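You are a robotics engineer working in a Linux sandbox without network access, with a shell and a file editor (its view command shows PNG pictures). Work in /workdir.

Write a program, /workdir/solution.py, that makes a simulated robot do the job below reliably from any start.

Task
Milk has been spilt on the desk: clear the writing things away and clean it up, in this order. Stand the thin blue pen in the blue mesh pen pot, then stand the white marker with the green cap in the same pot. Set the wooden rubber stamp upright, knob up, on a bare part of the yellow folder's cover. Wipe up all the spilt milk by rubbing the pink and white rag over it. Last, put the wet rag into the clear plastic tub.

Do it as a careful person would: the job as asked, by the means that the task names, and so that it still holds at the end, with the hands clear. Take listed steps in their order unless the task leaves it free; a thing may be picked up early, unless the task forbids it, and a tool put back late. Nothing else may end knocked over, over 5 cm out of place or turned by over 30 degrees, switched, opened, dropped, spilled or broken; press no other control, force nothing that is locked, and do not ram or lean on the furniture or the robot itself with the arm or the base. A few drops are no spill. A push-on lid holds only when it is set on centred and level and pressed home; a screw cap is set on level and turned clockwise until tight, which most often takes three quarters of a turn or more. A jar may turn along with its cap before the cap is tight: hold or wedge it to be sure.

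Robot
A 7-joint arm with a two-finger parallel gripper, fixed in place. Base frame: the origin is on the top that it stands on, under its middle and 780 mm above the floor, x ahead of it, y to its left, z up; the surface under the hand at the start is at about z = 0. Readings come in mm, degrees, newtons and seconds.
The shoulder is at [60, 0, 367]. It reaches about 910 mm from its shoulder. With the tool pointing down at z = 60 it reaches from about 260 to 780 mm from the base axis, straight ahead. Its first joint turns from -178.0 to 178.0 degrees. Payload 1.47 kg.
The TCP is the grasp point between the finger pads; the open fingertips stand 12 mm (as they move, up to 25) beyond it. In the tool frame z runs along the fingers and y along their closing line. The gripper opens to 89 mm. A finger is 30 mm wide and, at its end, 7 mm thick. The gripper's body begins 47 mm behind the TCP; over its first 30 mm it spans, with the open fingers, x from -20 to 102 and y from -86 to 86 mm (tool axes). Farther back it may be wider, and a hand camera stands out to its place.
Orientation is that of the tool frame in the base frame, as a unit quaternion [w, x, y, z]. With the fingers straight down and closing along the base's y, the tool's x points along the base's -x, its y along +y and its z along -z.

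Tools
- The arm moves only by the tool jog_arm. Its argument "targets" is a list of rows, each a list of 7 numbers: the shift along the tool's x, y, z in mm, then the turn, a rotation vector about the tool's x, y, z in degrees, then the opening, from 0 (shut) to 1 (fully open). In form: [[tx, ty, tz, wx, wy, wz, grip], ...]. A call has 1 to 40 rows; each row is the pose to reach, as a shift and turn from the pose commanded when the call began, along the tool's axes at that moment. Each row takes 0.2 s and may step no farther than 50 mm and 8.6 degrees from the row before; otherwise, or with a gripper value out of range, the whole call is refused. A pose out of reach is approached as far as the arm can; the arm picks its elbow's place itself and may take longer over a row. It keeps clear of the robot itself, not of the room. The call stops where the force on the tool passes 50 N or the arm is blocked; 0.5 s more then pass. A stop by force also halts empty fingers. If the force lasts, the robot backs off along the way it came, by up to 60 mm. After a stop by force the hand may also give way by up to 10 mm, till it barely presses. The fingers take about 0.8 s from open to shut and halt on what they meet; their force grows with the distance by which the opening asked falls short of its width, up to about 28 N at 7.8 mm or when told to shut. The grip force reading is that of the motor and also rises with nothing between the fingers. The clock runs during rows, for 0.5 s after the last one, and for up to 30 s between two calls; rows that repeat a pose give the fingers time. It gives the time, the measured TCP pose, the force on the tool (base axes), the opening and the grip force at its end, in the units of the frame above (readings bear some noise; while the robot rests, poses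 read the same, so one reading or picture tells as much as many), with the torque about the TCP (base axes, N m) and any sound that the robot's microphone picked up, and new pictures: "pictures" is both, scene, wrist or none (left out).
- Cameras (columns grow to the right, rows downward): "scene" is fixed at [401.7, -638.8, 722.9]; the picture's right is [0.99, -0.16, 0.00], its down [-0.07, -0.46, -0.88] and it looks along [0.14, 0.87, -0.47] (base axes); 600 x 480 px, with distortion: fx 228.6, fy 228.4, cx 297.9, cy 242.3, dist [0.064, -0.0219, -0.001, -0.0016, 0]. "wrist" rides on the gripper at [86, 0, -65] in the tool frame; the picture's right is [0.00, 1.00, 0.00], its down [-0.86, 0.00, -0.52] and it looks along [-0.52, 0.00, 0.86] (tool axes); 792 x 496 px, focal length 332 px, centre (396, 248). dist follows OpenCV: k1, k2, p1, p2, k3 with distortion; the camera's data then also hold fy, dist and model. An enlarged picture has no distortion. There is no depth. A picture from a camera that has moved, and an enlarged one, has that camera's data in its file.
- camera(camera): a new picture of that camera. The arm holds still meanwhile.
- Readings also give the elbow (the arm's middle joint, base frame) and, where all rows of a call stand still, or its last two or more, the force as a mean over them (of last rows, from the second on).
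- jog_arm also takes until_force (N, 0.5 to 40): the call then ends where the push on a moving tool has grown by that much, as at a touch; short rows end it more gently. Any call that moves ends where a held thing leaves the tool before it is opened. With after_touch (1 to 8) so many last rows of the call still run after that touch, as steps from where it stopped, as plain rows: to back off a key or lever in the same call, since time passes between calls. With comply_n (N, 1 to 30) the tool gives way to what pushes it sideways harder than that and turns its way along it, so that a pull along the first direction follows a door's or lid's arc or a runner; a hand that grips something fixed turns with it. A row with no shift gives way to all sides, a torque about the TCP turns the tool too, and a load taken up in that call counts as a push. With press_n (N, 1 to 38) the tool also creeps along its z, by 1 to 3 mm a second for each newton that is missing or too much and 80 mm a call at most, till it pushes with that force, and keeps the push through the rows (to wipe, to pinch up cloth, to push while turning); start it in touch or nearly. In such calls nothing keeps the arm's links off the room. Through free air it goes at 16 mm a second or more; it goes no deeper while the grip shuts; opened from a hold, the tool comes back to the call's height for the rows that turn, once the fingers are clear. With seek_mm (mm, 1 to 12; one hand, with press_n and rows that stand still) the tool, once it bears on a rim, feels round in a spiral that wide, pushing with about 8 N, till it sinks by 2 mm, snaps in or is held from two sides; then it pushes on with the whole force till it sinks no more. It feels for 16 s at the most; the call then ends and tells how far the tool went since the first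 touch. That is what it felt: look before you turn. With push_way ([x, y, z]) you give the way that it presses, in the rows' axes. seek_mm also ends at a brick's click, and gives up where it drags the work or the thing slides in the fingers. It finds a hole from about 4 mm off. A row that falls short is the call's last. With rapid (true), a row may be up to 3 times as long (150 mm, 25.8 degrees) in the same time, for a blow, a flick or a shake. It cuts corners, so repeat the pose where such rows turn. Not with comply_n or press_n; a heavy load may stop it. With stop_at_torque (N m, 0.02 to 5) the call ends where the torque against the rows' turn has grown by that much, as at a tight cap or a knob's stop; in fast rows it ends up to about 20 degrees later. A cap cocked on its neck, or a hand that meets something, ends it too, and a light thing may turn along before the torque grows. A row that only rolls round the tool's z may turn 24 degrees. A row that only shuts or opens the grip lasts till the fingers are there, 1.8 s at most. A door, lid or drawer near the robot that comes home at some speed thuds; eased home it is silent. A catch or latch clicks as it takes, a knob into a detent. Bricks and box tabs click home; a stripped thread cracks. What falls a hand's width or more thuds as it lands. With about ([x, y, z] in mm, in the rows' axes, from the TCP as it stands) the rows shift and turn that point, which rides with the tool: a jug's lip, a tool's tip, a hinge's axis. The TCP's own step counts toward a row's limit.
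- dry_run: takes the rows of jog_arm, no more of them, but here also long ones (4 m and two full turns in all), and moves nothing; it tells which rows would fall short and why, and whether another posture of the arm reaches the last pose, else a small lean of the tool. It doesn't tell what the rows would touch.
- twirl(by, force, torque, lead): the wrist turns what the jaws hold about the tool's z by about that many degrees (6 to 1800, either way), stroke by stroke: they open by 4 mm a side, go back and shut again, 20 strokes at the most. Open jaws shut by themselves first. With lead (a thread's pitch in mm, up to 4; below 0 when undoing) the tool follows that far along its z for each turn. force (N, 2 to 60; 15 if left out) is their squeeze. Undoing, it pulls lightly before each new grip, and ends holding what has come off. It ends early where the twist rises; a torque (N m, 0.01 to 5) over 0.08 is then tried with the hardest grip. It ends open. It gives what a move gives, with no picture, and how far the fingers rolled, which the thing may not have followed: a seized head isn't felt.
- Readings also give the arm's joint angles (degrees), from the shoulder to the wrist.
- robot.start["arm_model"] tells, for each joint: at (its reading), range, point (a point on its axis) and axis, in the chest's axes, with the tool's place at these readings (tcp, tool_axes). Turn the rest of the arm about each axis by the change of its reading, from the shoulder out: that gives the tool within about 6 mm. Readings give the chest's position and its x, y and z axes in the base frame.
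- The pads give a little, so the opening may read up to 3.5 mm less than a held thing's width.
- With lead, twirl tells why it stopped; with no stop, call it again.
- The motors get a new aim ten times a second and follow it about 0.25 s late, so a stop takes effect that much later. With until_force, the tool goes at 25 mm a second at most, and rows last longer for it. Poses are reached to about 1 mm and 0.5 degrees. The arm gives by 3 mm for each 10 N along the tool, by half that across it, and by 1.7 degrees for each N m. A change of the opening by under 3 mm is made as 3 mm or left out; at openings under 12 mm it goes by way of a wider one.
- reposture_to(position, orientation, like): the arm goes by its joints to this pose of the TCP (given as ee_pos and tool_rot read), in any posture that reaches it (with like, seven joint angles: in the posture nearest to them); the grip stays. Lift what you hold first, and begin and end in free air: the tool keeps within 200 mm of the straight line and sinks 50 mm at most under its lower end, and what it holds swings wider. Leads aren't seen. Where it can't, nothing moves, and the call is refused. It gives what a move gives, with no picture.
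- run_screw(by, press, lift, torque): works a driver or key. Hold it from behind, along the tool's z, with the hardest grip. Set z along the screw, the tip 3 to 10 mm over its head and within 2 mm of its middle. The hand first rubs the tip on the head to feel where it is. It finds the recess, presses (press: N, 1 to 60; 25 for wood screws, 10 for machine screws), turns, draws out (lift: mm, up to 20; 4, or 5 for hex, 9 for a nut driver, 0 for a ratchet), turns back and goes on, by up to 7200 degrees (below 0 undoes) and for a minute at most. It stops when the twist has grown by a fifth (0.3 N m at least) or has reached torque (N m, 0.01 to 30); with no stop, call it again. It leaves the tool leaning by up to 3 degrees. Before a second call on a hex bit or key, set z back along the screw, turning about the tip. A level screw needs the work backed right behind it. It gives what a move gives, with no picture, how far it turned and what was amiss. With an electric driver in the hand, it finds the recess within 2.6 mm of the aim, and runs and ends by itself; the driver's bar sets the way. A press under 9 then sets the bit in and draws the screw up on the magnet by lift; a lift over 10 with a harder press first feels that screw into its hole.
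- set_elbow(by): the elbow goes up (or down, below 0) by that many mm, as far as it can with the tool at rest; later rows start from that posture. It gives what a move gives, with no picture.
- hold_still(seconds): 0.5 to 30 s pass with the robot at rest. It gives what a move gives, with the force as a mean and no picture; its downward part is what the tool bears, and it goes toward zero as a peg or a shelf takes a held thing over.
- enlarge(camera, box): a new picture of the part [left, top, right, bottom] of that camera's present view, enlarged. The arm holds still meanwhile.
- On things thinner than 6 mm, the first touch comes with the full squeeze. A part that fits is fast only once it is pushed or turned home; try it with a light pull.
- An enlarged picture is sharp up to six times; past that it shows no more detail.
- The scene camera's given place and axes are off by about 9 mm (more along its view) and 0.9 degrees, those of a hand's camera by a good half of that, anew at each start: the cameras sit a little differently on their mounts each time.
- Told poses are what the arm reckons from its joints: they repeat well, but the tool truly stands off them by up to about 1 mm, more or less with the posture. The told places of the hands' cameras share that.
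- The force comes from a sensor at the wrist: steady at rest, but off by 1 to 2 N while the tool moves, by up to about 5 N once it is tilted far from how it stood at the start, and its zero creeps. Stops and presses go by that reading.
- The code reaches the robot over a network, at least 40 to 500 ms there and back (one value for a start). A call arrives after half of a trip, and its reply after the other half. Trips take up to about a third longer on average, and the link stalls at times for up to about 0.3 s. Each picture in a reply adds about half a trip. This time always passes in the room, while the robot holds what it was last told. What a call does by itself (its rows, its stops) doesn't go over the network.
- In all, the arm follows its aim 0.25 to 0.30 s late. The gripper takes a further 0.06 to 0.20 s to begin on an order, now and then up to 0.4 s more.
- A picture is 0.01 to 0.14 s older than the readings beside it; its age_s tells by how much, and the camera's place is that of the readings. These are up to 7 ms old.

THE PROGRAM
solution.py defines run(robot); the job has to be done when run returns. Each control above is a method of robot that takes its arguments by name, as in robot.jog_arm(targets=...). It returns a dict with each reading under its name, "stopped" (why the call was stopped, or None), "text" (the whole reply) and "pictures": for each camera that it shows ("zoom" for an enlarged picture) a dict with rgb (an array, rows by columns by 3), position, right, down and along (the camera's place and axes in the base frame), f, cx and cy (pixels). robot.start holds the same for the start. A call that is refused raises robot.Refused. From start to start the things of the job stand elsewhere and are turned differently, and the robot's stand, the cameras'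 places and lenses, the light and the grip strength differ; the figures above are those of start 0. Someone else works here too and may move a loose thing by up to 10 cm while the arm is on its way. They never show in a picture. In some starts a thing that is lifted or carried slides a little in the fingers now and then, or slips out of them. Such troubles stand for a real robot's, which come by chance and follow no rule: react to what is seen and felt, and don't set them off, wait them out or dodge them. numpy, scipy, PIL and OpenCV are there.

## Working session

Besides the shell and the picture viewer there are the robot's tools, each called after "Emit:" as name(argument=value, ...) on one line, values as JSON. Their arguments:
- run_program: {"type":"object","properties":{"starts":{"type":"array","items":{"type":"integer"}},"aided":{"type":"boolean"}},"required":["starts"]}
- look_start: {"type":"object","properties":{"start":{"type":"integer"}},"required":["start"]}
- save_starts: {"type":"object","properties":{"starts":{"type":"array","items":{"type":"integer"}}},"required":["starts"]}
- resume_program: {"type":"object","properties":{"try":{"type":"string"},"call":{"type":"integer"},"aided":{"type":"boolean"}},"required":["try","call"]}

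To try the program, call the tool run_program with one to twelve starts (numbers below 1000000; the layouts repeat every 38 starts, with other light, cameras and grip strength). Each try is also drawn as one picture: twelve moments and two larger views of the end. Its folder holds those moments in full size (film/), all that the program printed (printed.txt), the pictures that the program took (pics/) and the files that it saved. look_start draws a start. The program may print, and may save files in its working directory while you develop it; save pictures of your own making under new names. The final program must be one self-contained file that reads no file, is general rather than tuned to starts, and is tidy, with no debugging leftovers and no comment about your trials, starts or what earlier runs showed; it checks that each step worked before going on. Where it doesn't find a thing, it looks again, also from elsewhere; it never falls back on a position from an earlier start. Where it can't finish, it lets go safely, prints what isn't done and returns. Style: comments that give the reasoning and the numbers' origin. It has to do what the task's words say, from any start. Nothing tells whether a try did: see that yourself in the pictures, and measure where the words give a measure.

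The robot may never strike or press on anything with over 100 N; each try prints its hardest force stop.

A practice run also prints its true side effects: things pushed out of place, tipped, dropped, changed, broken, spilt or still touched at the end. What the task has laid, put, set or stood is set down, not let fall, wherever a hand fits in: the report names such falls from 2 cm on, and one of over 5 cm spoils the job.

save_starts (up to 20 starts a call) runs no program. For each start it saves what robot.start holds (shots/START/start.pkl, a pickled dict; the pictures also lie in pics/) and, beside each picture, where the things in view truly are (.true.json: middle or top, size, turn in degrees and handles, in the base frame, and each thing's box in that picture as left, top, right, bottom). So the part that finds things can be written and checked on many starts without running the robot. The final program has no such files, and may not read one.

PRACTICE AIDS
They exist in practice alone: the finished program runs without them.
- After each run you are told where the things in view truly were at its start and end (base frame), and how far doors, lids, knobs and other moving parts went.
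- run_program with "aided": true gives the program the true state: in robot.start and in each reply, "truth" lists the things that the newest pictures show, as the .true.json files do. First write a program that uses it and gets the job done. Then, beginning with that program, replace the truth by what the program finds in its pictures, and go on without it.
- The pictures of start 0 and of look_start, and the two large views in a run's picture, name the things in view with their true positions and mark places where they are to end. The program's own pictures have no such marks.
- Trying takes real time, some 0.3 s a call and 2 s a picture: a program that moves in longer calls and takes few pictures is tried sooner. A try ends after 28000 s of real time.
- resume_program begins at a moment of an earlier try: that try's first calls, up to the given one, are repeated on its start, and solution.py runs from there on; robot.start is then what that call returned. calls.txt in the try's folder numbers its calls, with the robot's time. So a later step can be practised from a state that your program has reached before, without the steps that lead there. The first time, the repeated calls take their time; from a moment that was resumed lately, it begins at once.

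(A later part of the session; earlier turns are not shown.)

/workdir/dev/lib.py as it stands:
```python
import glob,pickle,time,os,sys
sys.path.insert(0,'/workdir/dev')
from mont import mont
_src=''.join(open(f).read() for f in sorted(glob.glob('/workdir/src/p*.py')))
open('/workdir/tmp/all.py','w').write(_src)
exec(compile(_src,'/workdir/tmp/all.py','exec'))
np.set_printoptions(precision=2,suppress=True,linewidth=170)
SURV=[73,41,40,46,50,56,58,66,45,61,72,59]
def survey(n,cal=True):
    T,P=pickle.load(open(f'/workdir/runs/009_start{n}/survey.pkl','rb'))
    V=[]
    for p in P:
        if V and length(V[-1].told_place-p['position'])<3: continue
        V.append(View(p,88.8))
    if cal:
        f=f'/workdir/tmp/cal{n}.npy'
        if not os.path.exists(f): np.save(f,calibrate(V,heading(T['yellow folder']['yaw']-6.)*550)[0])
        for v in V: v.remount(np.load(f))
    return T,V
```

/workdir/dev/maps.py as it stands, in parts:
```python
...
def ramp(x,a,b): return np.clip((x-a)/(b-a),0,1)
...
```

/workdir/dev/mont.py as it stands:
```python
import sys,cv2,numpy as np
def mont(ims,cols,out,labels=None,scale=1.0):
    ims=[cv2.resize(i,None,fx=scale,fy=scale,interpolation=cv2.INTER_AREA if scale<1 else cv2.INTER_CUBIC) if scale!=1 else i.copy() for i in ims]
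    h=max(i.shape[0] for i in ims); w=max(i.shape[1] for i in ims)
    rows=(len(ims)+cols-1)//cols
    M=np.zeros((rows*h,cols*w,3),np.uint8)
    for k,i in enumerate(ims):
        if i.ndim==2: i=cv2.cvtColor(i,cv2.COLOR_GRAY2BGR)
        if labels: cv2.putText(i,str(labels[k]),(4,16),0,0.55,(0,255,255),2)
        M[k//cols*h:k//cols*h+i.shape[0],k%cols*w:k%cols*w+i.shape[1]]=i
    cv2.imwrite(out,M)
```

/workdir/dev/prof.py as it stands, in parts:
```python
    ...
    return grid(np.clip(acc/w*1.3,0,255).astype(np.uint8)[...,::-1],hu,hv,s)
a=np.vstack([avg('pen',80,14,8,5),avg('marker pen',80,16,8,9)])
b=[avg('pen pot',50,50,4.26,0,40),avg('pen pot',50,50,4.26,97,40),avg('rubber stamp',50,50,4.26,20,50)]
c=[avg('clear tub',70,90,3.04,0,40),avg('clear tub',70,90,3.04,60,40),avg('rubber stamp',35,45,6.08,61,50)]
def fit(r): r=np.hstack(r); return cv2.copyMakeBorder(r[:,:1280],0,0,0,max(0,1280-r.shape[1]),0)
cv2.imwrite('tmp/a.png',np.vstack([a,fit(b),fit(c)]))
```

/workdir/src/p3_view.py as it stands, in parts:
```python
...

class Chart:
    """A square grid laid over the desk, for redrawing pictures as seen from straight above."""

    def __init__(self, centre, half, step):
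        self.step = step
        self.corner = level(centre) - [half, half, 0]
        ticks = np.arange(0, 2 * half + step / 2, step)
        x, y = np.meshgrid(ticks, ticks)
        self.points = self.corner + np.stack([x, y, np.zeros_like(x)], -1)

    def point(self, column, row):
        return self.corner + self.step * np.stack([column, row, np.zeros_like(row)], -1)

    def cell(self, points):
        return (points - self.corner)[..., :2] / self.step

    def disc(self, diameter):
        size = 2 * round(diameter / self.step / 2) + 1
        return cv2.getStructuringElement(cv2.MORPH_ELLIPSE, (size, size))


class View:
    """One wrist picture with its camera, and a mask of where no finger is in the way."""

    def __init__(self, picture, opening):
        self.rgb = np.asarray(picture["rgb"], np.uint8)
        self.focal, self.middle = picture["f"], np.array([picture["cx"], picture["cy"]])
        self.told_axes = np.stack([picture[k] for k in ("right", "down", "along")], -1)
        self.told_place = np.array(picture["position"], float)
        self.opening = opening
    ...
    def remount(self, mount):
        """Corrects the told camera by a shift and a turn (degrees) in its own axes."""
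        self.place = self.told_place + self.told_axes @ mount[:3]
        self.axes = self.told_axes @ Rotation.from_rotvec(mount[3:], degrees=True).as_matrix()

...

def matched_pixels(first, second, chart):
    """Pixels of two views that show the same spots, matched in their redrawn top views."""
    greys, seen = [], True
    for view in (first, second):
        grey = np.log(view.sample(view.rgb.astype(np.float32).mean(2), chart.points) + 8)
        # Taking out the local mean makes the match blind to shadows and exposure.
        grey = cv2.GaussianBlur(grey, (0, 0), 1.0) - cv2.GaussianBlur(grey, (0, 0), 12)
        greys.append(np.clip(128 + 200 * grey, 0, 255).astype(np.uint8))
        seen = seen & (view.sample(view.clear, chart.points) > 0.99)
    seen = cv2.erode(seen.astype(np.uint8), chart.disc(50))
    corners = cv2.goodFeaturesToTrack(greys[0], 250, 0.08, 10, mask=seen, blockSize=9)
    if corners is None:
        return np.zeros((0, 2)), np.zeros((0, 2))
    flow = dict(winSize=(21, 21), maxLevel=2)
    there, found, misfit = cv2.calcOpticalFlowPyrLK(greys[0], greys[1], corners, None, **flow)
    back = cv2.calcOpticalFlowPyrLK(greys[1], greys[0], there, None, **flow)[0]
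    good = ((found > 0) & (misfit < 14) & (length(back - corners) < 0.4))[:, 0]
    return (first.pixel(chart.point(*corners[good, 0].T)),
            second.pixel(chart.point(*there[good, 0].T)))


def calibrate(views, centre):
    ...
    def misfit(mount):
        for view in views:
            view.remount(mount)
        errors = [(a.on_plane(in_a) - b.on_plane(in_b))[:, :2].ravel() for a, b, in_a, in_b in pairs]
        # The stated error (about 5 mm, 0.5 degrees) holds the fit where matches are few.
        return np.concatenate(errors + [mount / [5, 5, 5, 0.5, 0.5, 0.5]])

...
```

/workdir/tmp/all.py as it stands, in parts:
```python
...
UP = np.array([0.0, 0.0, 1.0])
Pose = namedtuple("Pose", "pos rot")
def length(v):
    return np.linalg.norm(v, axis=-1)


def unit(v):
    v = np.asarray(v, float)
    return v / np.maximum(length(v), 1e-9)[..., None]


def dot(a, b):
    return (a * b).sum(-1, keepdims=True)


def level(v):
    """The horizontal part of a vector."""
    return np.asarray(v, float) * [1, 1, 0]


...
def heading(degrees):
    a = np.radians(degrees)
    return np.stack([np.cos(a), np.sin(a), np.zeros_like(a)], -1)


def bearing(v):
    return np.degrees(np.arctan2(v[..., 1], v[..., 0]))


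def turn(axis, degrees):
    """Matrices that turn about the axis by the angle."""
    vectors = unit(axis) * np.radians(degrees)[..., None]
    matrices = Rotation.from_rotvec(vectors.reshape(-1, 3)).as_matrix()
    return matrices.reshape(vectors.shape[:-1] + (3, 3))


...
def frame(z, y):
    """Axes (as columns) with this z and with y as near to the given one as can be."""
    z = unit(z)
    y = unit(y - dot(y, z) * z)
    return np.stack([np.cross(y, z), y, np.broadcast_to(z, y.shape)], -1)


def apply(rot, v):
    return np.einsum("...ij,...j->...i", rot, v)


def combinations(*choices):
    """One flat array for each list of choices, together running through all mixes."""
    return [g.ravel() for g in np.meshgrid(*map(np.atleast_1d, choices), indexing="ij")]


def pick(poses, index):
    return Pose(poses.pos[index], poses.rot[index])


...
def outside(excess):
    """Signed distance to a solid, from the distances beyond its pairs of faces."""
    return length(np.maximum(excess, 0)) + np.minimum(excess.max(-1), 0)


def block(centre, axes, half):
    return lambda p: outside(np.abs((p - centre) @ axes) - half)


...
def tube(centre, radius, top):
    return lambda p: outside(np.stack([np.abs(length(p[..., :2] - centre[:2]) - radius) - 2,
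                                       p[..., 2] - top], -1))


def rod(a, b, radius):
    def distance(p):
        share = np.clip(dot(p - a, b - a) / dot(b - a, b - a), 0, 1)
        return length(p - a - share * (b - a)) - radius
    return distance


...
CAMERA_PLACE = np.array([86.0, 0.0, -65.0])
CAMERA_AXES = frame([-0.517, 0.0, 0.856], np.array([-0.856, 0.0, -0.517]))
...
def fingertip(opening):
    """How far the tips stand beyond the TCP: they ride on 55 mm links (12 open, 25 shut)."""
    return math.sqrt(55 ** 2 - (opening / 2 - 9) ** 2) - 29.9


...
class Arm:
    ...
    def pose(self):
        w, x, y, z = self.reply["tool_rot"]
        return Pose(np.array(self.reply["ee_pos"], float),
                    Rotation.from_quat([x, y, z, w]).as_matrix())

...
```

```bash
cd /workdir && python3 - <<'E'
s=open('src/p3_view.py').read()
a=s.index('class View:'); b=s.index('def matched_pixels')
new='''def ramp(x, zero, one):
    """0 at the first limit and 1 at the second, level beyond both."""
    return np.clip((x - zero) / (one - zero), 0, 1)


# How far a pixel has each colour, from red = log(R/G) and yellow = log(G/B), both 0 on the
# white paper, and light, which is 0 on the brighter parts of the picture. Measured (red,
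# yellow): pen and pot (-0.27, -0.38), cap (-0.6, 0.64), folder (0.32, 1.45), wood (0.3, 0.57),
# tub (0.11, 0.03), milk (-0.01, 0.07), the rag's pink (0.5, -0.15) and white (0.04, 0.12),
# the desk cloth's cream (0.12, 0.28), brown (0.35, 0.3) and orange (0.26, 0.62).
COLOURS = {
    "blue": lambda red, yellow, light: ramp(yellow, -0.02, -0.26) * ramp(red, 0.05, -0.08),
    "green": lambda red, yellow, light: ramp(red, -0.15, -0.45) * ramp(yellow, 0.05, 0.25),
    "yellow": lambda red, yellow, light: ramp(yellow, 0.8, 1.05) * ramp(red, 0.02, 0.12),
    "wood": lambda red, yellow, light: (ramp(yellow, 0.33, 0.45) * ramp(yellow, 1.2, 0.95)
                                        * ramp(red, 0.16, 0.22)),
    "lilac": lambda red, yellow, light: (ramp(yellow - red, 0.1, -0.04) * ramp(yellow, 0.24, 0.08)
                                         * ramp(red, 0.04, 0.08) * ramp(red, 0.33, 0.22)),
    "pink": lambda red, yellow, light: ramp(red, 0.2, 0.35) * ramp(yellow, 0.08, -0.02),
    "white": lambda red, yellow, light: (ramp(np.abs(red), 0.13, 0.07) * ramp(yellow, 0.23, 0.16)
                                         * ramp(yellow, -0.14, -0.06) * ramp(light, -1.1, -0.7)),
    "dark": lambda red, yellow, light: (ramp(np.abs(red), 0.2, 0.1) * ramp(np.abs(yellow), 0.3, 0.18)
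                                        * ramp(light, -0.5, -0.85)),
    "cloth": lambda red, yellow, light: ramp(red, 0.04, 0.09) * ramp(yellow, 0.14, 0.22),
}


class View:
    """One wrist picture with its camera; opening is that of the fingers, which it shows too."""

    def __init__(self, picture, opening):
        self.rgb = np.asarray(picture["rgb"], np.uint8)
        self.focal, self.middle = picture["f"], np.array([picture["cx"], picture["cy"]])
        self.told_axes = np.stack([picture[k] for k in ("right", "down", "along")], -1)
        self.told_place = np.array(picture["position"], float)
        self.opening = opening
        self.correct(np.zeros(6), np.zeros(2))

    def correct(self, mount, cast):
        """Sets the camera's mounting error (shift, and turn in degrees) and its colour cast."""
        self.place = self.told_place + self.told_axes @ mount[:3]
        self.axes = self.told_axes @ Rotation.from_rotvec(mount[3:], degrees=True).as_matrix()
        self.cast, self.maps = cast, {}

    def pixel(self, points):
        local = (points - self.place) @ self.axes
        return self.middle - 0.5 + self.focal * local[..., :2] / np.maximum(local[..., 2:], 1.0)

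    def ray(self, pixels):
        local = (np.asarray(pixels, float) + 0.5 - self.middle) / self.focal
        return np.concatenate([local, np.ones_like(local[..., :1])], -1) @ self.axes.T

    def on_plane(self, pixels, z=0.0):
        rays = self.ray(pixels)
        return self.place + rays * (z - self.place[2]) / np.minimum(rays[..., 2:], -1e-3)

    def sample(self, image, points):
        return lookup(image, self.pixel(points))

    @functools.cached_property
    def logs(self):
        """log(R/G), log(G/B) and the log of the brightness; a slight blur tames the grain."""
        logs = np.log(cv2.GaussianBlur(self.rgb.astype(np.float32), (0, 0), 0.7) + 2)
        return np.dstack([logs[..., 0] - logs[..., 1], logs[..., 1] - logs[..., 2], logs.mean(2)])

    def colour(self, name):
        """A map of how far each pixel has the colour; black pixels have none but "dark"."""
        if name not in self.maps:
            red, yellow, light = np.moveaxis(self.logs, -1, 0)
            share = COLOURS[name](red - self.cast[0], yellow - self.cast[1],
                                  light - np.percentile(light[::4, ::4], 90))
            if name != "dark":
                share = share * ramp(self.rgb.max(2), 18.0, 34.0)
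            self.maps[name] = (share * self.clear).astype(np.float32)
        return self.maps[name]

    @property
    def clear(self):
        """1 where the picture shows the room, 0 where the fingers are."""
        if "clear" not in self.maps:
            self.maps["clear"] = mask = np.ones(self.rgb.shape[:2], np.float32)
            y, z = self.opening / 2, fingertip(self.opening)
            outline = np.array([(x, y + out, z - back) for x in (-17, 17) for out, back in
                                ((-1.5, -2), (10, -2), (-1.5, 55), (24, 45), (45, 75), (0, 80))])
            for side in (1, -1):
                corners = (outline * [1, side, 1] - CAMERA_PLACE) @ CAMERA_AXES @ self.told_axes.T
                pixels = np.round(self.pixel(self.told_place + corners)).astype(np.int32)
                cv2.fillConvexPoly(mask, cv2.convexHull(pixels), 0.0)
        return self.maps["clear"]


'''
s=s[:a]+new+s[b:]
s=s.replace('''class Chart:''','''def lookup(image, pixels):
    """The image's values at these (column, row) places; 0 outside it."""
    flat = pixels.reshape(-1, 2).astype(np.float32)
    # cv2.remap wants a map of two dimensions, each below 32767.
    padded = np.resize(flat, (math.ceil(len(flat) / 1024), 1024, 2))
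    values = cv2.remap(image, padded, None, cv2.INTER_LINEAR).reshape((-1,) + image.shape[2:])
    return values[:len(flat)].reshape(pixels.shape[:-1] + image.shape[2:])


class Chart:''')
s=s.replace("view.remount(mount)","view.correct(mount, view.cast)")
open('src/p3_view.py','w').write(s)
E
cat > src/p4_find.py <<'E'


# ----------------------------------------------------------------------------------
# Finding things. A rigid thing is a set of coloured edges; its pose is the one at which
# the pictures show each colour inside its edge and not outside. Sizes are from pictures.
# ----------------------------------------------------------------------------------

Edge = namedtuple("Edge", "colour weight inside outside")
Fit = namedtuple("Fit", "pose score")


def edge(colour, weight, points, outward, depths):
    """Pairs of probes astride an outline; mixed depths give both a wide and a sharp optimum."""
    depth = np.resize(np.array(depths, float), points.shape[-2])[:, None]
    return Edge(colour, weight, points - depth * outward, points + depth * outward)


def circle(count):
    return heading(np.arange(count) * 360 / count)


def oblong(half_x, half_y, count):
    """Points along the straight parts of a rectangle's four sides, and their outward normals."""
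    normals = np.repeat(circle(4), count, 0)
    along = np.cross(UP, normals) * np.tile(np.linspace(-0.75, 0.75, count), 4)[:, None]
    return (normals + along) * [half_x, half_y, 0], normals


class Stick:
    """A pen or marker. Its z runs from the end that should stand uppermost to the other one."""

    def __init__(self, name, half, radius, bands, holds):
        self.name, self.half, self.radius = name, half, radius
        self.bands = bands      # colour, from, to, weight
        self.holds = holds      # (place along z, cost): where it is round enough to grip

    def ends(self, pose):
        return pose.pos - self.half * pose.rot[..., 2], pose.pos + self.half * pose.rot[..., 2]

    def solid(self, pose):
        return rod(*self.ends(pose), self.radius + 1)

    def edges(self, eye):
        front = unit(level(eye))[:, None]
        side = np.cross(UP, front)
        for colour, begin, end, weight in self.bands:
            count = max(2, round((end - begin) / 8))
            middle = np.linspace(begin + 3, end - 3, count).repeat(2)[:, None] * UP
            outward = side * np.resize([1, -1], 2 * count)[:, None]
            yield edge(colour, 0.75 * weight, middle + self.radius * outward, outward,
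                       [2, 2, 3.5, 3.5])
            ends = np.tile([begin, end], 3)[:, None] * UP + 0.5 * self.radius * front
            yield edge(colour, 0.25 * weight, ends, np.tile([-1, 1], 3)[:, None] * UP,
                       [2, 2, 4, 4, 6, 6])


PEN = Stick("pen", 71, 4.8, [("blue", -62, 20, 0.65), ("dark", 20, 53, 0.35)],
            [(-50, 0), (-43, 0.4), (-35, 1.5), (40, 2.5), (32, 3.5)])
MARKER = Stick("marker", 68, 9, [("green", -68, -20, 0.55), ("white", -20, 61, 0.35),
                                 ("green", 61, 68, 0.1)],
               [(-52, 0), (-45, 0.4), (-37, 1.5), (52, 1), (45, 1.4), (37, 2.5)])


class Pot:
    """The mesh is nearly clear; its solid floor and its rim show."""
    name, radius, height = "pot", 40.0, 98.0

    def solid(self, pose):
        return tube(pose.pos, self.radius - 1, self.height)

    def edges(self, eye):
        outward = circle(24)
        yield edge("blue", 0.4, self.radius * outward + 2 * UP, outward, [3, 6, 12])
        rim = (self.radius - 1) * outward + (self.height - 2) * UP
        yield Edge("blue", 0.6, rim, rim + np.resize([4, 6, -5], 24)[:, None] * outward)


class Tub:
    """Its long side is its x. The floor shows best; the rim where no wall lies behind it."""
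    name, half, height = "tub", np.array([80.0, 55.0]), 60.0

    def solid(self, pose):
        return block(pose.pos, pose.rot, np.append(self.half, self.height))

    def edges(self, eye):
        floor, outward = oblong(*(self.half - 6), 8)
        yield edge("lilac", 0.6, floor, outward, [3, 6, 12, 20])
        rim = oblong(*self.half, 8)[0] + self.height * UP
        facing = dot(eye[:, None] - rim, outward - 0.1 * UP) > 0
        yield edge("lilac", 0.4, np.where(facing, floor, rim), outward, [2, 4, 8])


class Folder:
    name, half = "folder", np.array([175.0, 124.5])

    def edges(self, eye):
        yield edge("yellow", 1.0, *oblong(*self.half, 15), [2, 5, 12])


class Stamp:
    """Its origin is the middle of its sole, its x the sole's long side."""
    name, half, shoulder = "stamp", np.array([31.0, 16.0]), 21.0
    knob, knob_radius, height = 61.0, 15.5, 78.0

    def solid(self, pose):
        body = block(pose.pos + self.shoulder / 2 * pose.rot[:, 2], pose.rot,
                     np.append(self.half, self.shoulder / 2))
        handle = rod(pose.pos, pose.pos + self.knob * pose.rot[:, 2], self.knob_radius + 1)
        return lambda p: np.minimum(body(p), handle(p))

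    def edges(self, eye):
        towards = unit(eye - self.knob * UP)
        outward = np.einsum("nij,kj->nki", frame(towards, np.cross(towards, UP + 1e-3)), circle(20))
        ball = self.knob * UP + self.knob_radius * outward
        # Toward the sole the knob runs on into its neck, so it has no edge there.
        yield edge("wood", 0.6, ball, outward, [2, 4, 7])
        top, outward = oblong(*self.half, 5)
        facing = dot(eye[:, None] - top, outward) > 0
        yield edge("wood", 0.4, top + np.where(facing, 18, self.shoulder) * UP, outward, [2, 4, 6])


POT, TUB, FOLDER, STAMP = Pot(), Tub(), Folder(), Stamp()


def score(thing, poses, views):
    """Mean contrast across the thing's edges, over the probes in view: 1 is a perfect match."""
    sums, counts, weights = {}, {}, {}
    for view in views:
        back = np.swapaxes(poses.rot, 1, 2)
        for i, part in enumerate(thing.edges(apply(back, view.place - poses.pos))):
            inside, outside_ = (view.pixel(poses.pos[:, None] + probes @ back)
                                for probes in (part.inside, part.outside))
            seen = lookup(view.clear, inside) * lookup(view.clear, outside_)
            colour = view.colour(part.colour)
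            contrast = (lookup(colour, inside) - lookup(colour, outside_)) * seen
            sums[i] = sums.get(i, 0) + contrast.mean(1)
            counts[i] = counts.get(i, 0) + seen.mean(1)
            weights[i] = part.weight
    # An edge must be seen about once in all to count in full.
    return sum(weights[i] * sums[i] / np.maximum(counts[i], 0.5 + 0.15 * len(views)) for i in sums)


def nudges(shifts, turns):
    """All mixes of a step back, none and a step on along each shift and about each turn."""
    steps = np.array([[*s, 0, 0, 0] for s in shifts] + [[0, 0, 0, *t] for t in turns], float)
    return np.stack(combinations(*[[0, -1, 1]] * len(steps)), -1) @ steps


SLIDING = nudges(4 * np.eye(3)[:2], [5 * UP])


def fit(thing, starts, views, steps, keep=6):
    """Pattern search: the best starts move to their best neighbours, in ever finer steps."""
    poses = pick(starts, np.argsort(-score(thing, starts, views))[:keep])
    for scale in (1.5, 1, 1, 1, 0.5, 0.5, 0.5, 0.25, 0.25, 0.12):
        turns = Rotation.from_rotvec(scale * steps[:, 3:], degrees=True).as_matrix()
        tried = Pose((poses.pos[:, None] + scale * steps[:, :3]).reshape(-1, 3),
                     (turns @ poses.rot[:, None]).reshape(-1, 3, 3))
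        scores = score(thing, tried, views).reshape(-1, len(steps))
        best = scores.argmax(1) + len(steps) * np.arange(len(scores))
        order = np.argsort(-scores.max(1))[:len(best) if scale > 0.5 else 2]
        poses = pick(tried, best[order])
    return Fit(pick(poses, 0), scores.max())


def overlay(views, colour, points):
    """How far the views that see these points agree that they have the colour."""
    total = sum(view.sample(view.colour(colour), points) for view in views)
    return total / np.maximum(sum(view.sample(view.clear, points) for view in views), 1)


def peaks(chart, values, size, count):
    """The places of the strongest patches of about this size."""
    values = cv2.GaussianBlur(values, (0, 0), size / chart.step / 3)
    rows, columns = np.nonzero((values >= cv2.dilate(values, chart.disc(size))) & (values > 0.05))
    best = np.argsort(-values[rows, columns])[:count]
    return chart.point(columns[best], rows[best])


def spread(points, rots, anchor):
    """Poses of all these orientations that bring the thing's anchor to each of the points."""
    point, rot = combinations(np.arange(len(points)), np.arange(len(rots)))
    return Pose(points[point] - rots[rot] @ np.array(anchor, float), rots[rot])
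E
sed -i 's/v.remount(np.load(f))/v.correct(np.load(f),cast)/' dev/lib.py
python3 - <<'E'
s=open('/workdir/dev/lib.py').read()
s=s.replace("        for v in V: v.correct","        cast=np.array(CAST[n])\n        for v in V: v.correct")
s=s.replace("def survey","CAST={73:(0,-.06),41:(0,-.08),40:(.04,0),46:(.03,-.07),50:(.04,-.06),56:(-.07,-.13),58:(.02,-.04),66:(.02,-.11),45:(.08,.02),61:(.05,-.04),72:(0,-.03),59:(.04,-.04)}\ndef survey")
open('/workdir/dev/lib.py','w').write(s)
E
cat > dev/t_find.py <<'E'
import sys; sys.path.insert(0,'dev')
from lib import *
yaws=lambda n,span=360: turn(UP,np.arange(n)*span/n)
for n in SURV:
    T,V=survey(n); az=T['yellow folder']['yaw']-6; ch=Chart(heading(az)*500,520,3.); line=f'{n}: '
    def rep(name,f,c,yaw,mod,ax=0):
        global line
        e=f.pose.pos-c; dy=(bearing(f.pose.rot[:,ax])-yaw+mod/2)%mod-mod/2
        line+=f'{name} {f.score:.2f} e{length(e[:2]):.1f} a{dy:.0f} | '
    t0=time.time()
    lying=frame(circle(24),np.cross(UP,circle(24)))
    f=fit(PEN,spread(peaks(ch,overlay(V,'blue',ch.points+5*UP),20,25)+5*UP,lying,[0,0,-21]),V,SLIDING); rep('pen',f,T['pen']['centre'],T['pen']['yaw'],360,2)
    f=fit(MARKER,spread(peaks(ch,overlay(V,'green',ch.points+9*UP),25,6)+9*UP,lying,[0,0,-44]),V,SLIDING); rep('mk',f,T['marker pen']['centre'],T['marker pen']['yaw']+180,360,2)
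    f=fit(POT,spread(peaks(ch,overlay(V,'blue',ch.points),70,5),yaws(1),[0,0,0]),V,SLIDING[::3]); rep('pot',f,T['pen pot']['centre'],0,360)
    f=fit(TUB,spread(peaks(ch,overlay(V,'lilac',ch.points),110,4),yaws(12,180),[0,0,0]),V,SLIDING); rep('tub',f,T['clear tub']['centre'],T['clear tub']['yaw']+90,180)
    f=fit(STAMP,spread(peaks(ch,overlay(V,'wood',ch.points+61*UP),28,60),yaws(6,180),[0,0,0]),V,SLIDING,20); rep('stamp',f,T['rubber stamp']['centre'],T['rubber stamp']['yaw'],180)
    print(line,f'{time.time()-t0:.1f}s')
E
python3 dev/t_find.py
```

```text
73: pen 0.85 e3.0 a-1 | mk 0.82 e0.7 a-0 | pot 0.67 e1.4 a0 | tub 0.58 e1.4 a-1 | stamp 0.61 e1.1 a1 |  1.9s
41: pen 0.79 e1.3 a-1 | mk 0.88 e1.3 a0 | pot 0.71 e0.5 a0 | tub 0.62 e3.1 a1 | stamp 0.56 e2.0 a2 |  1.1s
40: pen 0.80 e1.3 a0 | mk 0.79 e1.5 a0 | pot 0.66 e0.5 a0 | tub 0.59 e2.1 a-0 | stamp 0.44 e6.0 a-3 |  1.5s
46: pen 0.84 e1.1 a-1 | mk 0.87 e1.9 a-0 | pot 0.68 e1.0 a0 | tub 0.59 e1.0 a-1 | stamp 0.51 e1.4 a-6 |  1.7s
50: pen 0.80 e1.6 a0 | mk 0.86 e1.2 a-1 | pot 0.69 e1.0 a0 | tub 0.61 e1.1 a1 | stamp 0.45 e524.6 a-8 |  1.5s
56: pen 0.80 e1.0 a-2 | mk 0.81 e2.0 a-1 | pot 0.62 e1.6 a0 | tub 0.54 e2.1 a-1 | stamp 0.62 e0.5 a2 |  1.8s
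58: pen 0.88 e1.0 a0 | mk 0.70 e0.5 a-1 | pot 0.70 e0.5 a0 | tub 0.61 e0.5 a1 | stamp 0.36 e565.4 a35 |  1.8s
66: pen 0.82 e0.4 a0 | mk 0.86 e0.5 a-1 | pot 0.68 e0.6 a0 | tub 0.65 e1.1 a0 | stamp 0.57 e0.7 a2 |  2.0s
45: pen 0.73 e0.6 a-0 | mk 0.83 e2.7 a-1 | pot 0.69 e1.1 a0 | tub 0.60 e0.4 a-1 | stamp 0.38 e1.0 a-12 |  1.3s
61: pen 0.82 e0.6 a0 | mk 0.88 e2.1 a0 | pot 0.71 e0.5 a0 | tub 0.62 e2.1 a0 | stamp 0.62 e1.6 a2 |  1.6s
72: pen 0.82 e2.1 a1 | mk 0.82 e0.1 a-0 | pot 0.69 e1.0 a0 | tub 0.58 e1.6 a-0 | stamp 0.38 e521.5 a-15 |  1.6s
59: pen 0.85 e2.6 a-1 | mk 0.87 e1.0 a-0 | pot 0.71 e1.0 a0 | tub 0.60 e1.4 a-0 | stamp 0.54 e1.4 a1 |  1.9s
```

```bash
cd /workdir && cat > dev/t_stamp.py <<'E'
import sys; sys.path.insert(0,'dev')
from lib import *
yaws=lambda n,span=360: turn(UP,np.arange(n)*span/n)
def mark_raised(view,others):
    rows,columns=np.mgrid[0.5:view.rgb.shape[0]:2,0.5:view.rgb.shape[1]:2]
    pixels=np.dstack([columns,rows]); spots=view.on_plane(pixels); own=lookup(view.logs,pixels)
    unlike=np.full(rows.shape,9,np.float32)
    for other in others:
        if length(other.place-view.place)<60: continue
        seen=other.sample(other.clear,spots)
        d=(own-other.sample(other.logs,spots))*seen[...,None]
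        w=seen*lookup(view.clear,pixels)
        d[...,2]-=cv2.GaussianBlur(d[...,2]*w,(0,0),14)/(cv2.GaussianBlur(w,(0,0),14)+1e-3)
        d=cv2.GaussianBlur(length(cv2.GaussianBlur(d,(0,0),0.8)),(0,0),1.0)
        unlike=np.minimum(unlike,np.where(seen>0.99,d,9))
    r=np.where(unlike<9,ramp(unlike,0.07,0.18),0.3).astype(np.float32)
    view.maps['raised wood']=view.colour('wood')*cv2.resize(r,view.rgb.shape[1::-1])
class S2(Stamp):
    def edges(self,eye):
        for e in Stamp.edges(self,eye): yield e._replace(colour='raised wood')
ims=[]
for n in SURV:
    T,V=survey(n); az=T['yellow folder']['yaw']-6; ch=Chart(heading(az)*500,520,3.); line=f'{n}: '
    t0=time.time()
    for v in V: mark_raised(v,V)
    t1=time.time()
    ov=overlay(V,'raised wood',ch.points+61*UP)
    pk=peaks(ch,ov,28,20); c=np.array(T['rubber stamp']['centre']); d=length(level(pk-c))
    f=fit(S2(),spread(pk[d<25],yaws(6,180),[0,0,0]),V,SLIDING,6); g=fit(S2(),spread(pk[d>=45],yaws(6,180),[0,0,0]),V,SLIDING,20)
    print(n,'rank',np.nonzero(d<25)[0],f'true {f.score:.2f} e',(f.pose.pos-c)[:2],f"a{(bearing(f.pose.rot[:,0])-T['rubber stamp']['yaw']+90)%180-90:.0f}",f'false {g.score:.2f}',turn(UP,-az)@g.pose.pos,f'{t1-t0:.1f}s')
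    if n in(50,58,72): ims+=[(V[4].maps['raised wood']*255).astype(np.uint8),(V[5].maps['raised wood']*255).astype(np.uint8)]
mont(ims,2,'tmp/a.png',scale=.8)
E
python3 dev/t_stamp.py
```

```text
73 rank [0] true 0.49 e [-1.52 -0.52] a-6 false 0.19 [ 949.   -136.52    0.  ] 1.3s
41 rank [0] true 0.49 e [ 2.55 -1.55] a-4 false 0.40 [745.37 287.79   0.  ] 0.6s
40 rank [0] true 0.42 e [-0.48 -2.  ] a-1 false 0.36 [297. 389.   0.] 1.1s
46 rank [0] true 0.47 e [-1.  1.] a-6 false 0.28 [289.   389.48   0.  ] 1.2s
50 rank [0] true 0.42 e [-0.52  1.  ] a-2 false 0.32 [800. 322.   0.] 0.9s
56 rank [0] true 0.46 e [-1.52  0.  ] a7 false 0.25 [896. -78.   0.] 1.2s
58 rank [0] true 0.41 e [-1.48  3.  ] a2 false 0.22 [-28.48 481.52   0.  ] 1.2s
66 rank [1] true 0.51 e [0.07 0.55] a-4 false 0.21 [292.82 383.22   0.  ] 1.0s
45 rank [0] true 0.39 e [ 0.03 -0.07] a-14 false 0.28 [895.3  -73.54   0.  ] 0.5s
61 rank [0] true 0.46 e [0. 0.] a10 false 0.31 [745. 287.   0.] 0.6s
72 rank [0] true 0.35 e [0.48 0.48] a3 false 0.42 [698. 286.   0.] 0.6s
59 rank [0] true 0.50 e [ 0.   -1.48] a7 false 0.23 [729. 285.   0.] 1.2s
```

View /workdir/tmp/a.png

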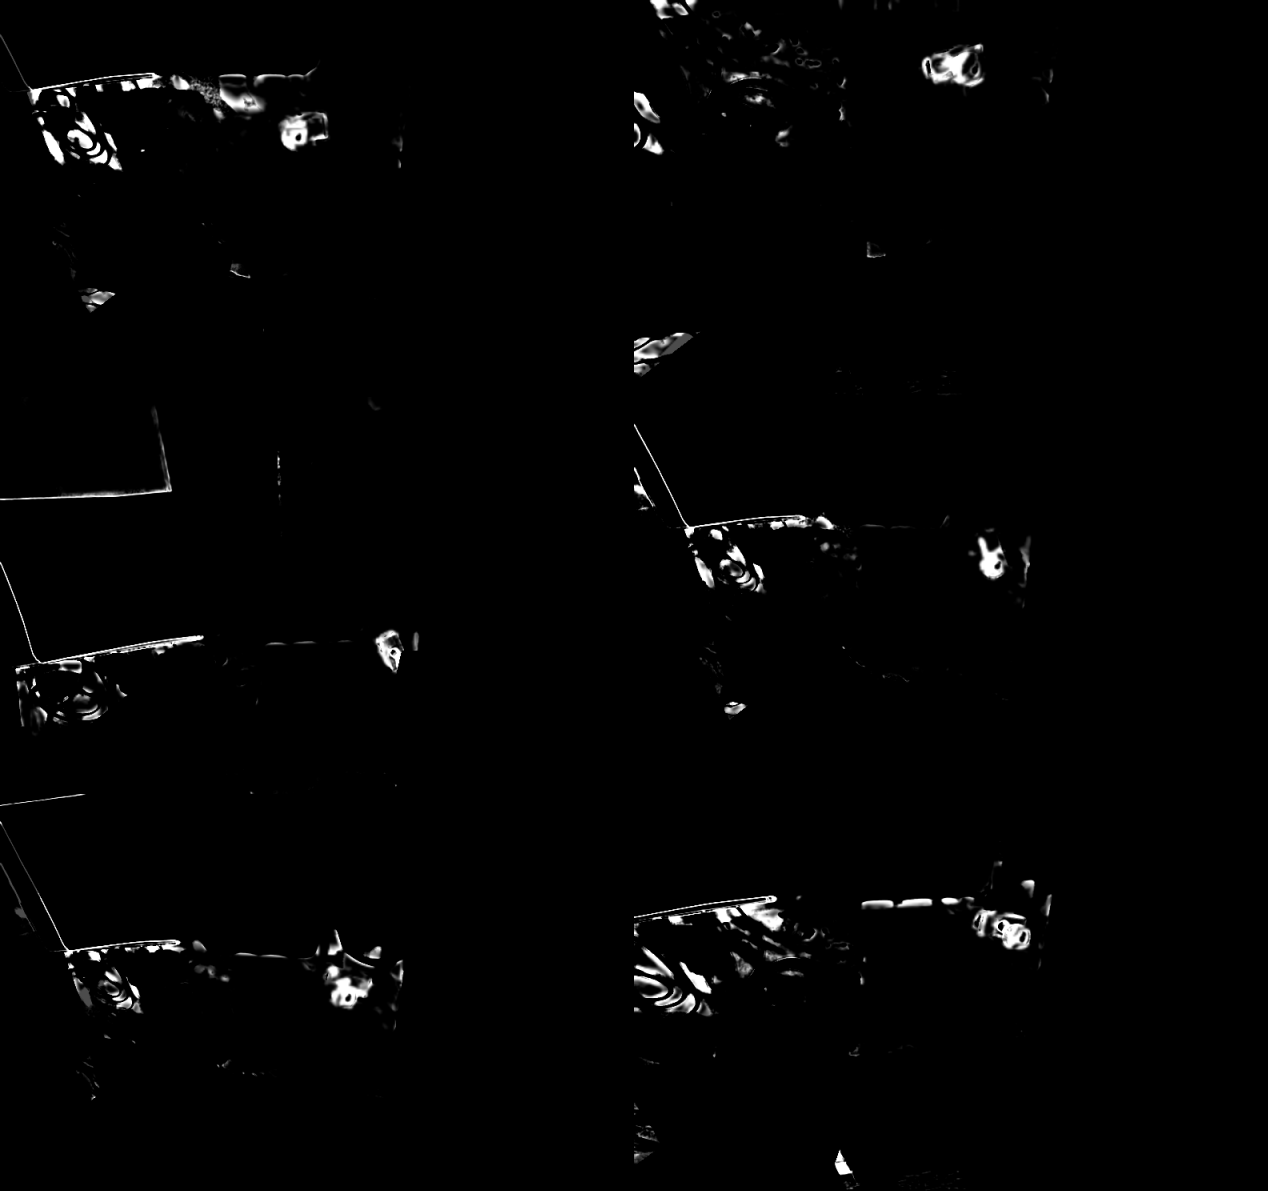

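```bash
cd /workdir && python3 - <<'E'
s=open('src/p3_view.py').read()
s=s.replace('''"yellow": lambda red, yellow, light: ramp(yellow, 0.8, 1.05) * ramp(red, 0.02, 0.12),''','''"yellow": lambda red, yellow, light: (ramp(yellow - 2 * red, 0.3, 0.5) * ramp(yellow, 0.7, 0.95)
                                          * ramp(red, 0.02, 0.12)),''')
s=s.replace('''ramp(yellow, 0.33, 0.45) * ramp(yellow, 1.2, 0.95)''','''ramp(yellow, 0.33, 0.45) * ramp(yellow - 2 * red, 0.42, 0.26)''')
open('src/p3_view.py','w').write(s)
s=open('dev/t_stamp.py').read()
s=s.replace('''        for e in Stamp.edges(self,eye): yield e._replace(colour='raised wood')''','''        for e in Stamp.edges(self,eye): yield e._replace(colour='raised wood')
def faces(p,V):
    out=[]
    for v in V:
        eye=apply(p.rot.T,v.place-p.pos); t=unit(eye-61*UP); F=frame(t,np.cross(t,UP+1e-3))
        pts=np.vstack([61*UP+(circle(12)*11)@F.T,61*UP+(circle(6)*5)@F.T,np.arange(25,50,4)[:,None]*UP,np.stack(combinations([-25,-15,15,25],[-10,0,10],21),-1)])
        w=p.pos+pts@p.rot.T; c=v.sample(v.clear,w)
        if c.mean()>.5: out.append([v.sample(v.colour(k),w).sum()/c.sum() for k in('wood','raised wood')])
    return f'n{len(out)}',np.mean(out,0) if out else 0''')
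s=s.replace("f'false {g.score:.2f}',turn(UP,-az)@g.pose.pos,f'{t1-t0:.1f}s'","*faces(f.pose,V),f'  false {g.score:.2f}',(turn(UP,-az)@g.pose.pos).round(),*faces(g.pose,V)")
open('dev/t_stamp.py','w').write(s)
E
python3 dev/t_stamp.py
```

```text
73 rank [0] true 0.50 e [-1.52 -0.52] a-6 n4 [0.97 0.73]   false 0.20 [ 949. -137.    0.] n2 [0.3  0.28]
41 rank [0] true 0.49 e [ 2.55 -1.55] a-2 n3 [0.97 0.8 ]   false 0.40 [743. 289.   0.] n1 [0.74 0.73]
40 rank [0] true 0.42 e [-0.52 -2.  ] a-1 n5 [0.98 0.77]   false 0.36 [297. 389.   0.] n2 [0.71 0.62]
46 rank [1] true 0.46 e [-1.  1.] a-6 n6 [0.92 0.73]   false 0.28 [289. 389.   0.] n2 [0.45 0.42]
50 rank [0] true 0.42 e [-1.  1.] a-2 n5 [0.91 0.7 ]   false 0.32 [801. 322.   0.] n1 [0.76 0.41]
56 rank [0] true 0.46 e [-1.52  0.  ] a7 n5 [0.97 0.57]   false 0.24 [896. -78.   0.] n2 [0.83 0.44]
58 rank [0] true 0.40 e [-2.52  1.  ] a44 n5 [0.86 0.68]   false 0.22 [-28. 482.   0.] n2 [0.39 0.25]
66 rank [1] true 0.52 e [0.07 1.07] a-4 n5 [0.96 0.83]   false 0.23 [373. 384.   0.] n2 [0.29 0.26]
45 rank [0] true 0.40 e [-2.45  2.45] a22 n4 [0.96 0.82]   false 0.28 [896. -73.   0.] n2 [0.88 0.46]
61 rank [0] true 0.47 e [ 0.52 -0.52] a3 n4 [0.97 0.64]   false 0.29 [742. 287.   0.] n2 [0.5  0.44]
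72 rank [0] true 0.35 e [0.48 0.48] a3 n5 [0.9  0.74]   false 0.42 [700. 288.   0.] n1 [0.76 0.76]
59 rank [0] true 0.49 e [-0.52 -1.48] a4 n4 [0.92 0.79]   false 0.22 [735. 287.   0.] n2 [0.52 0.29]
```

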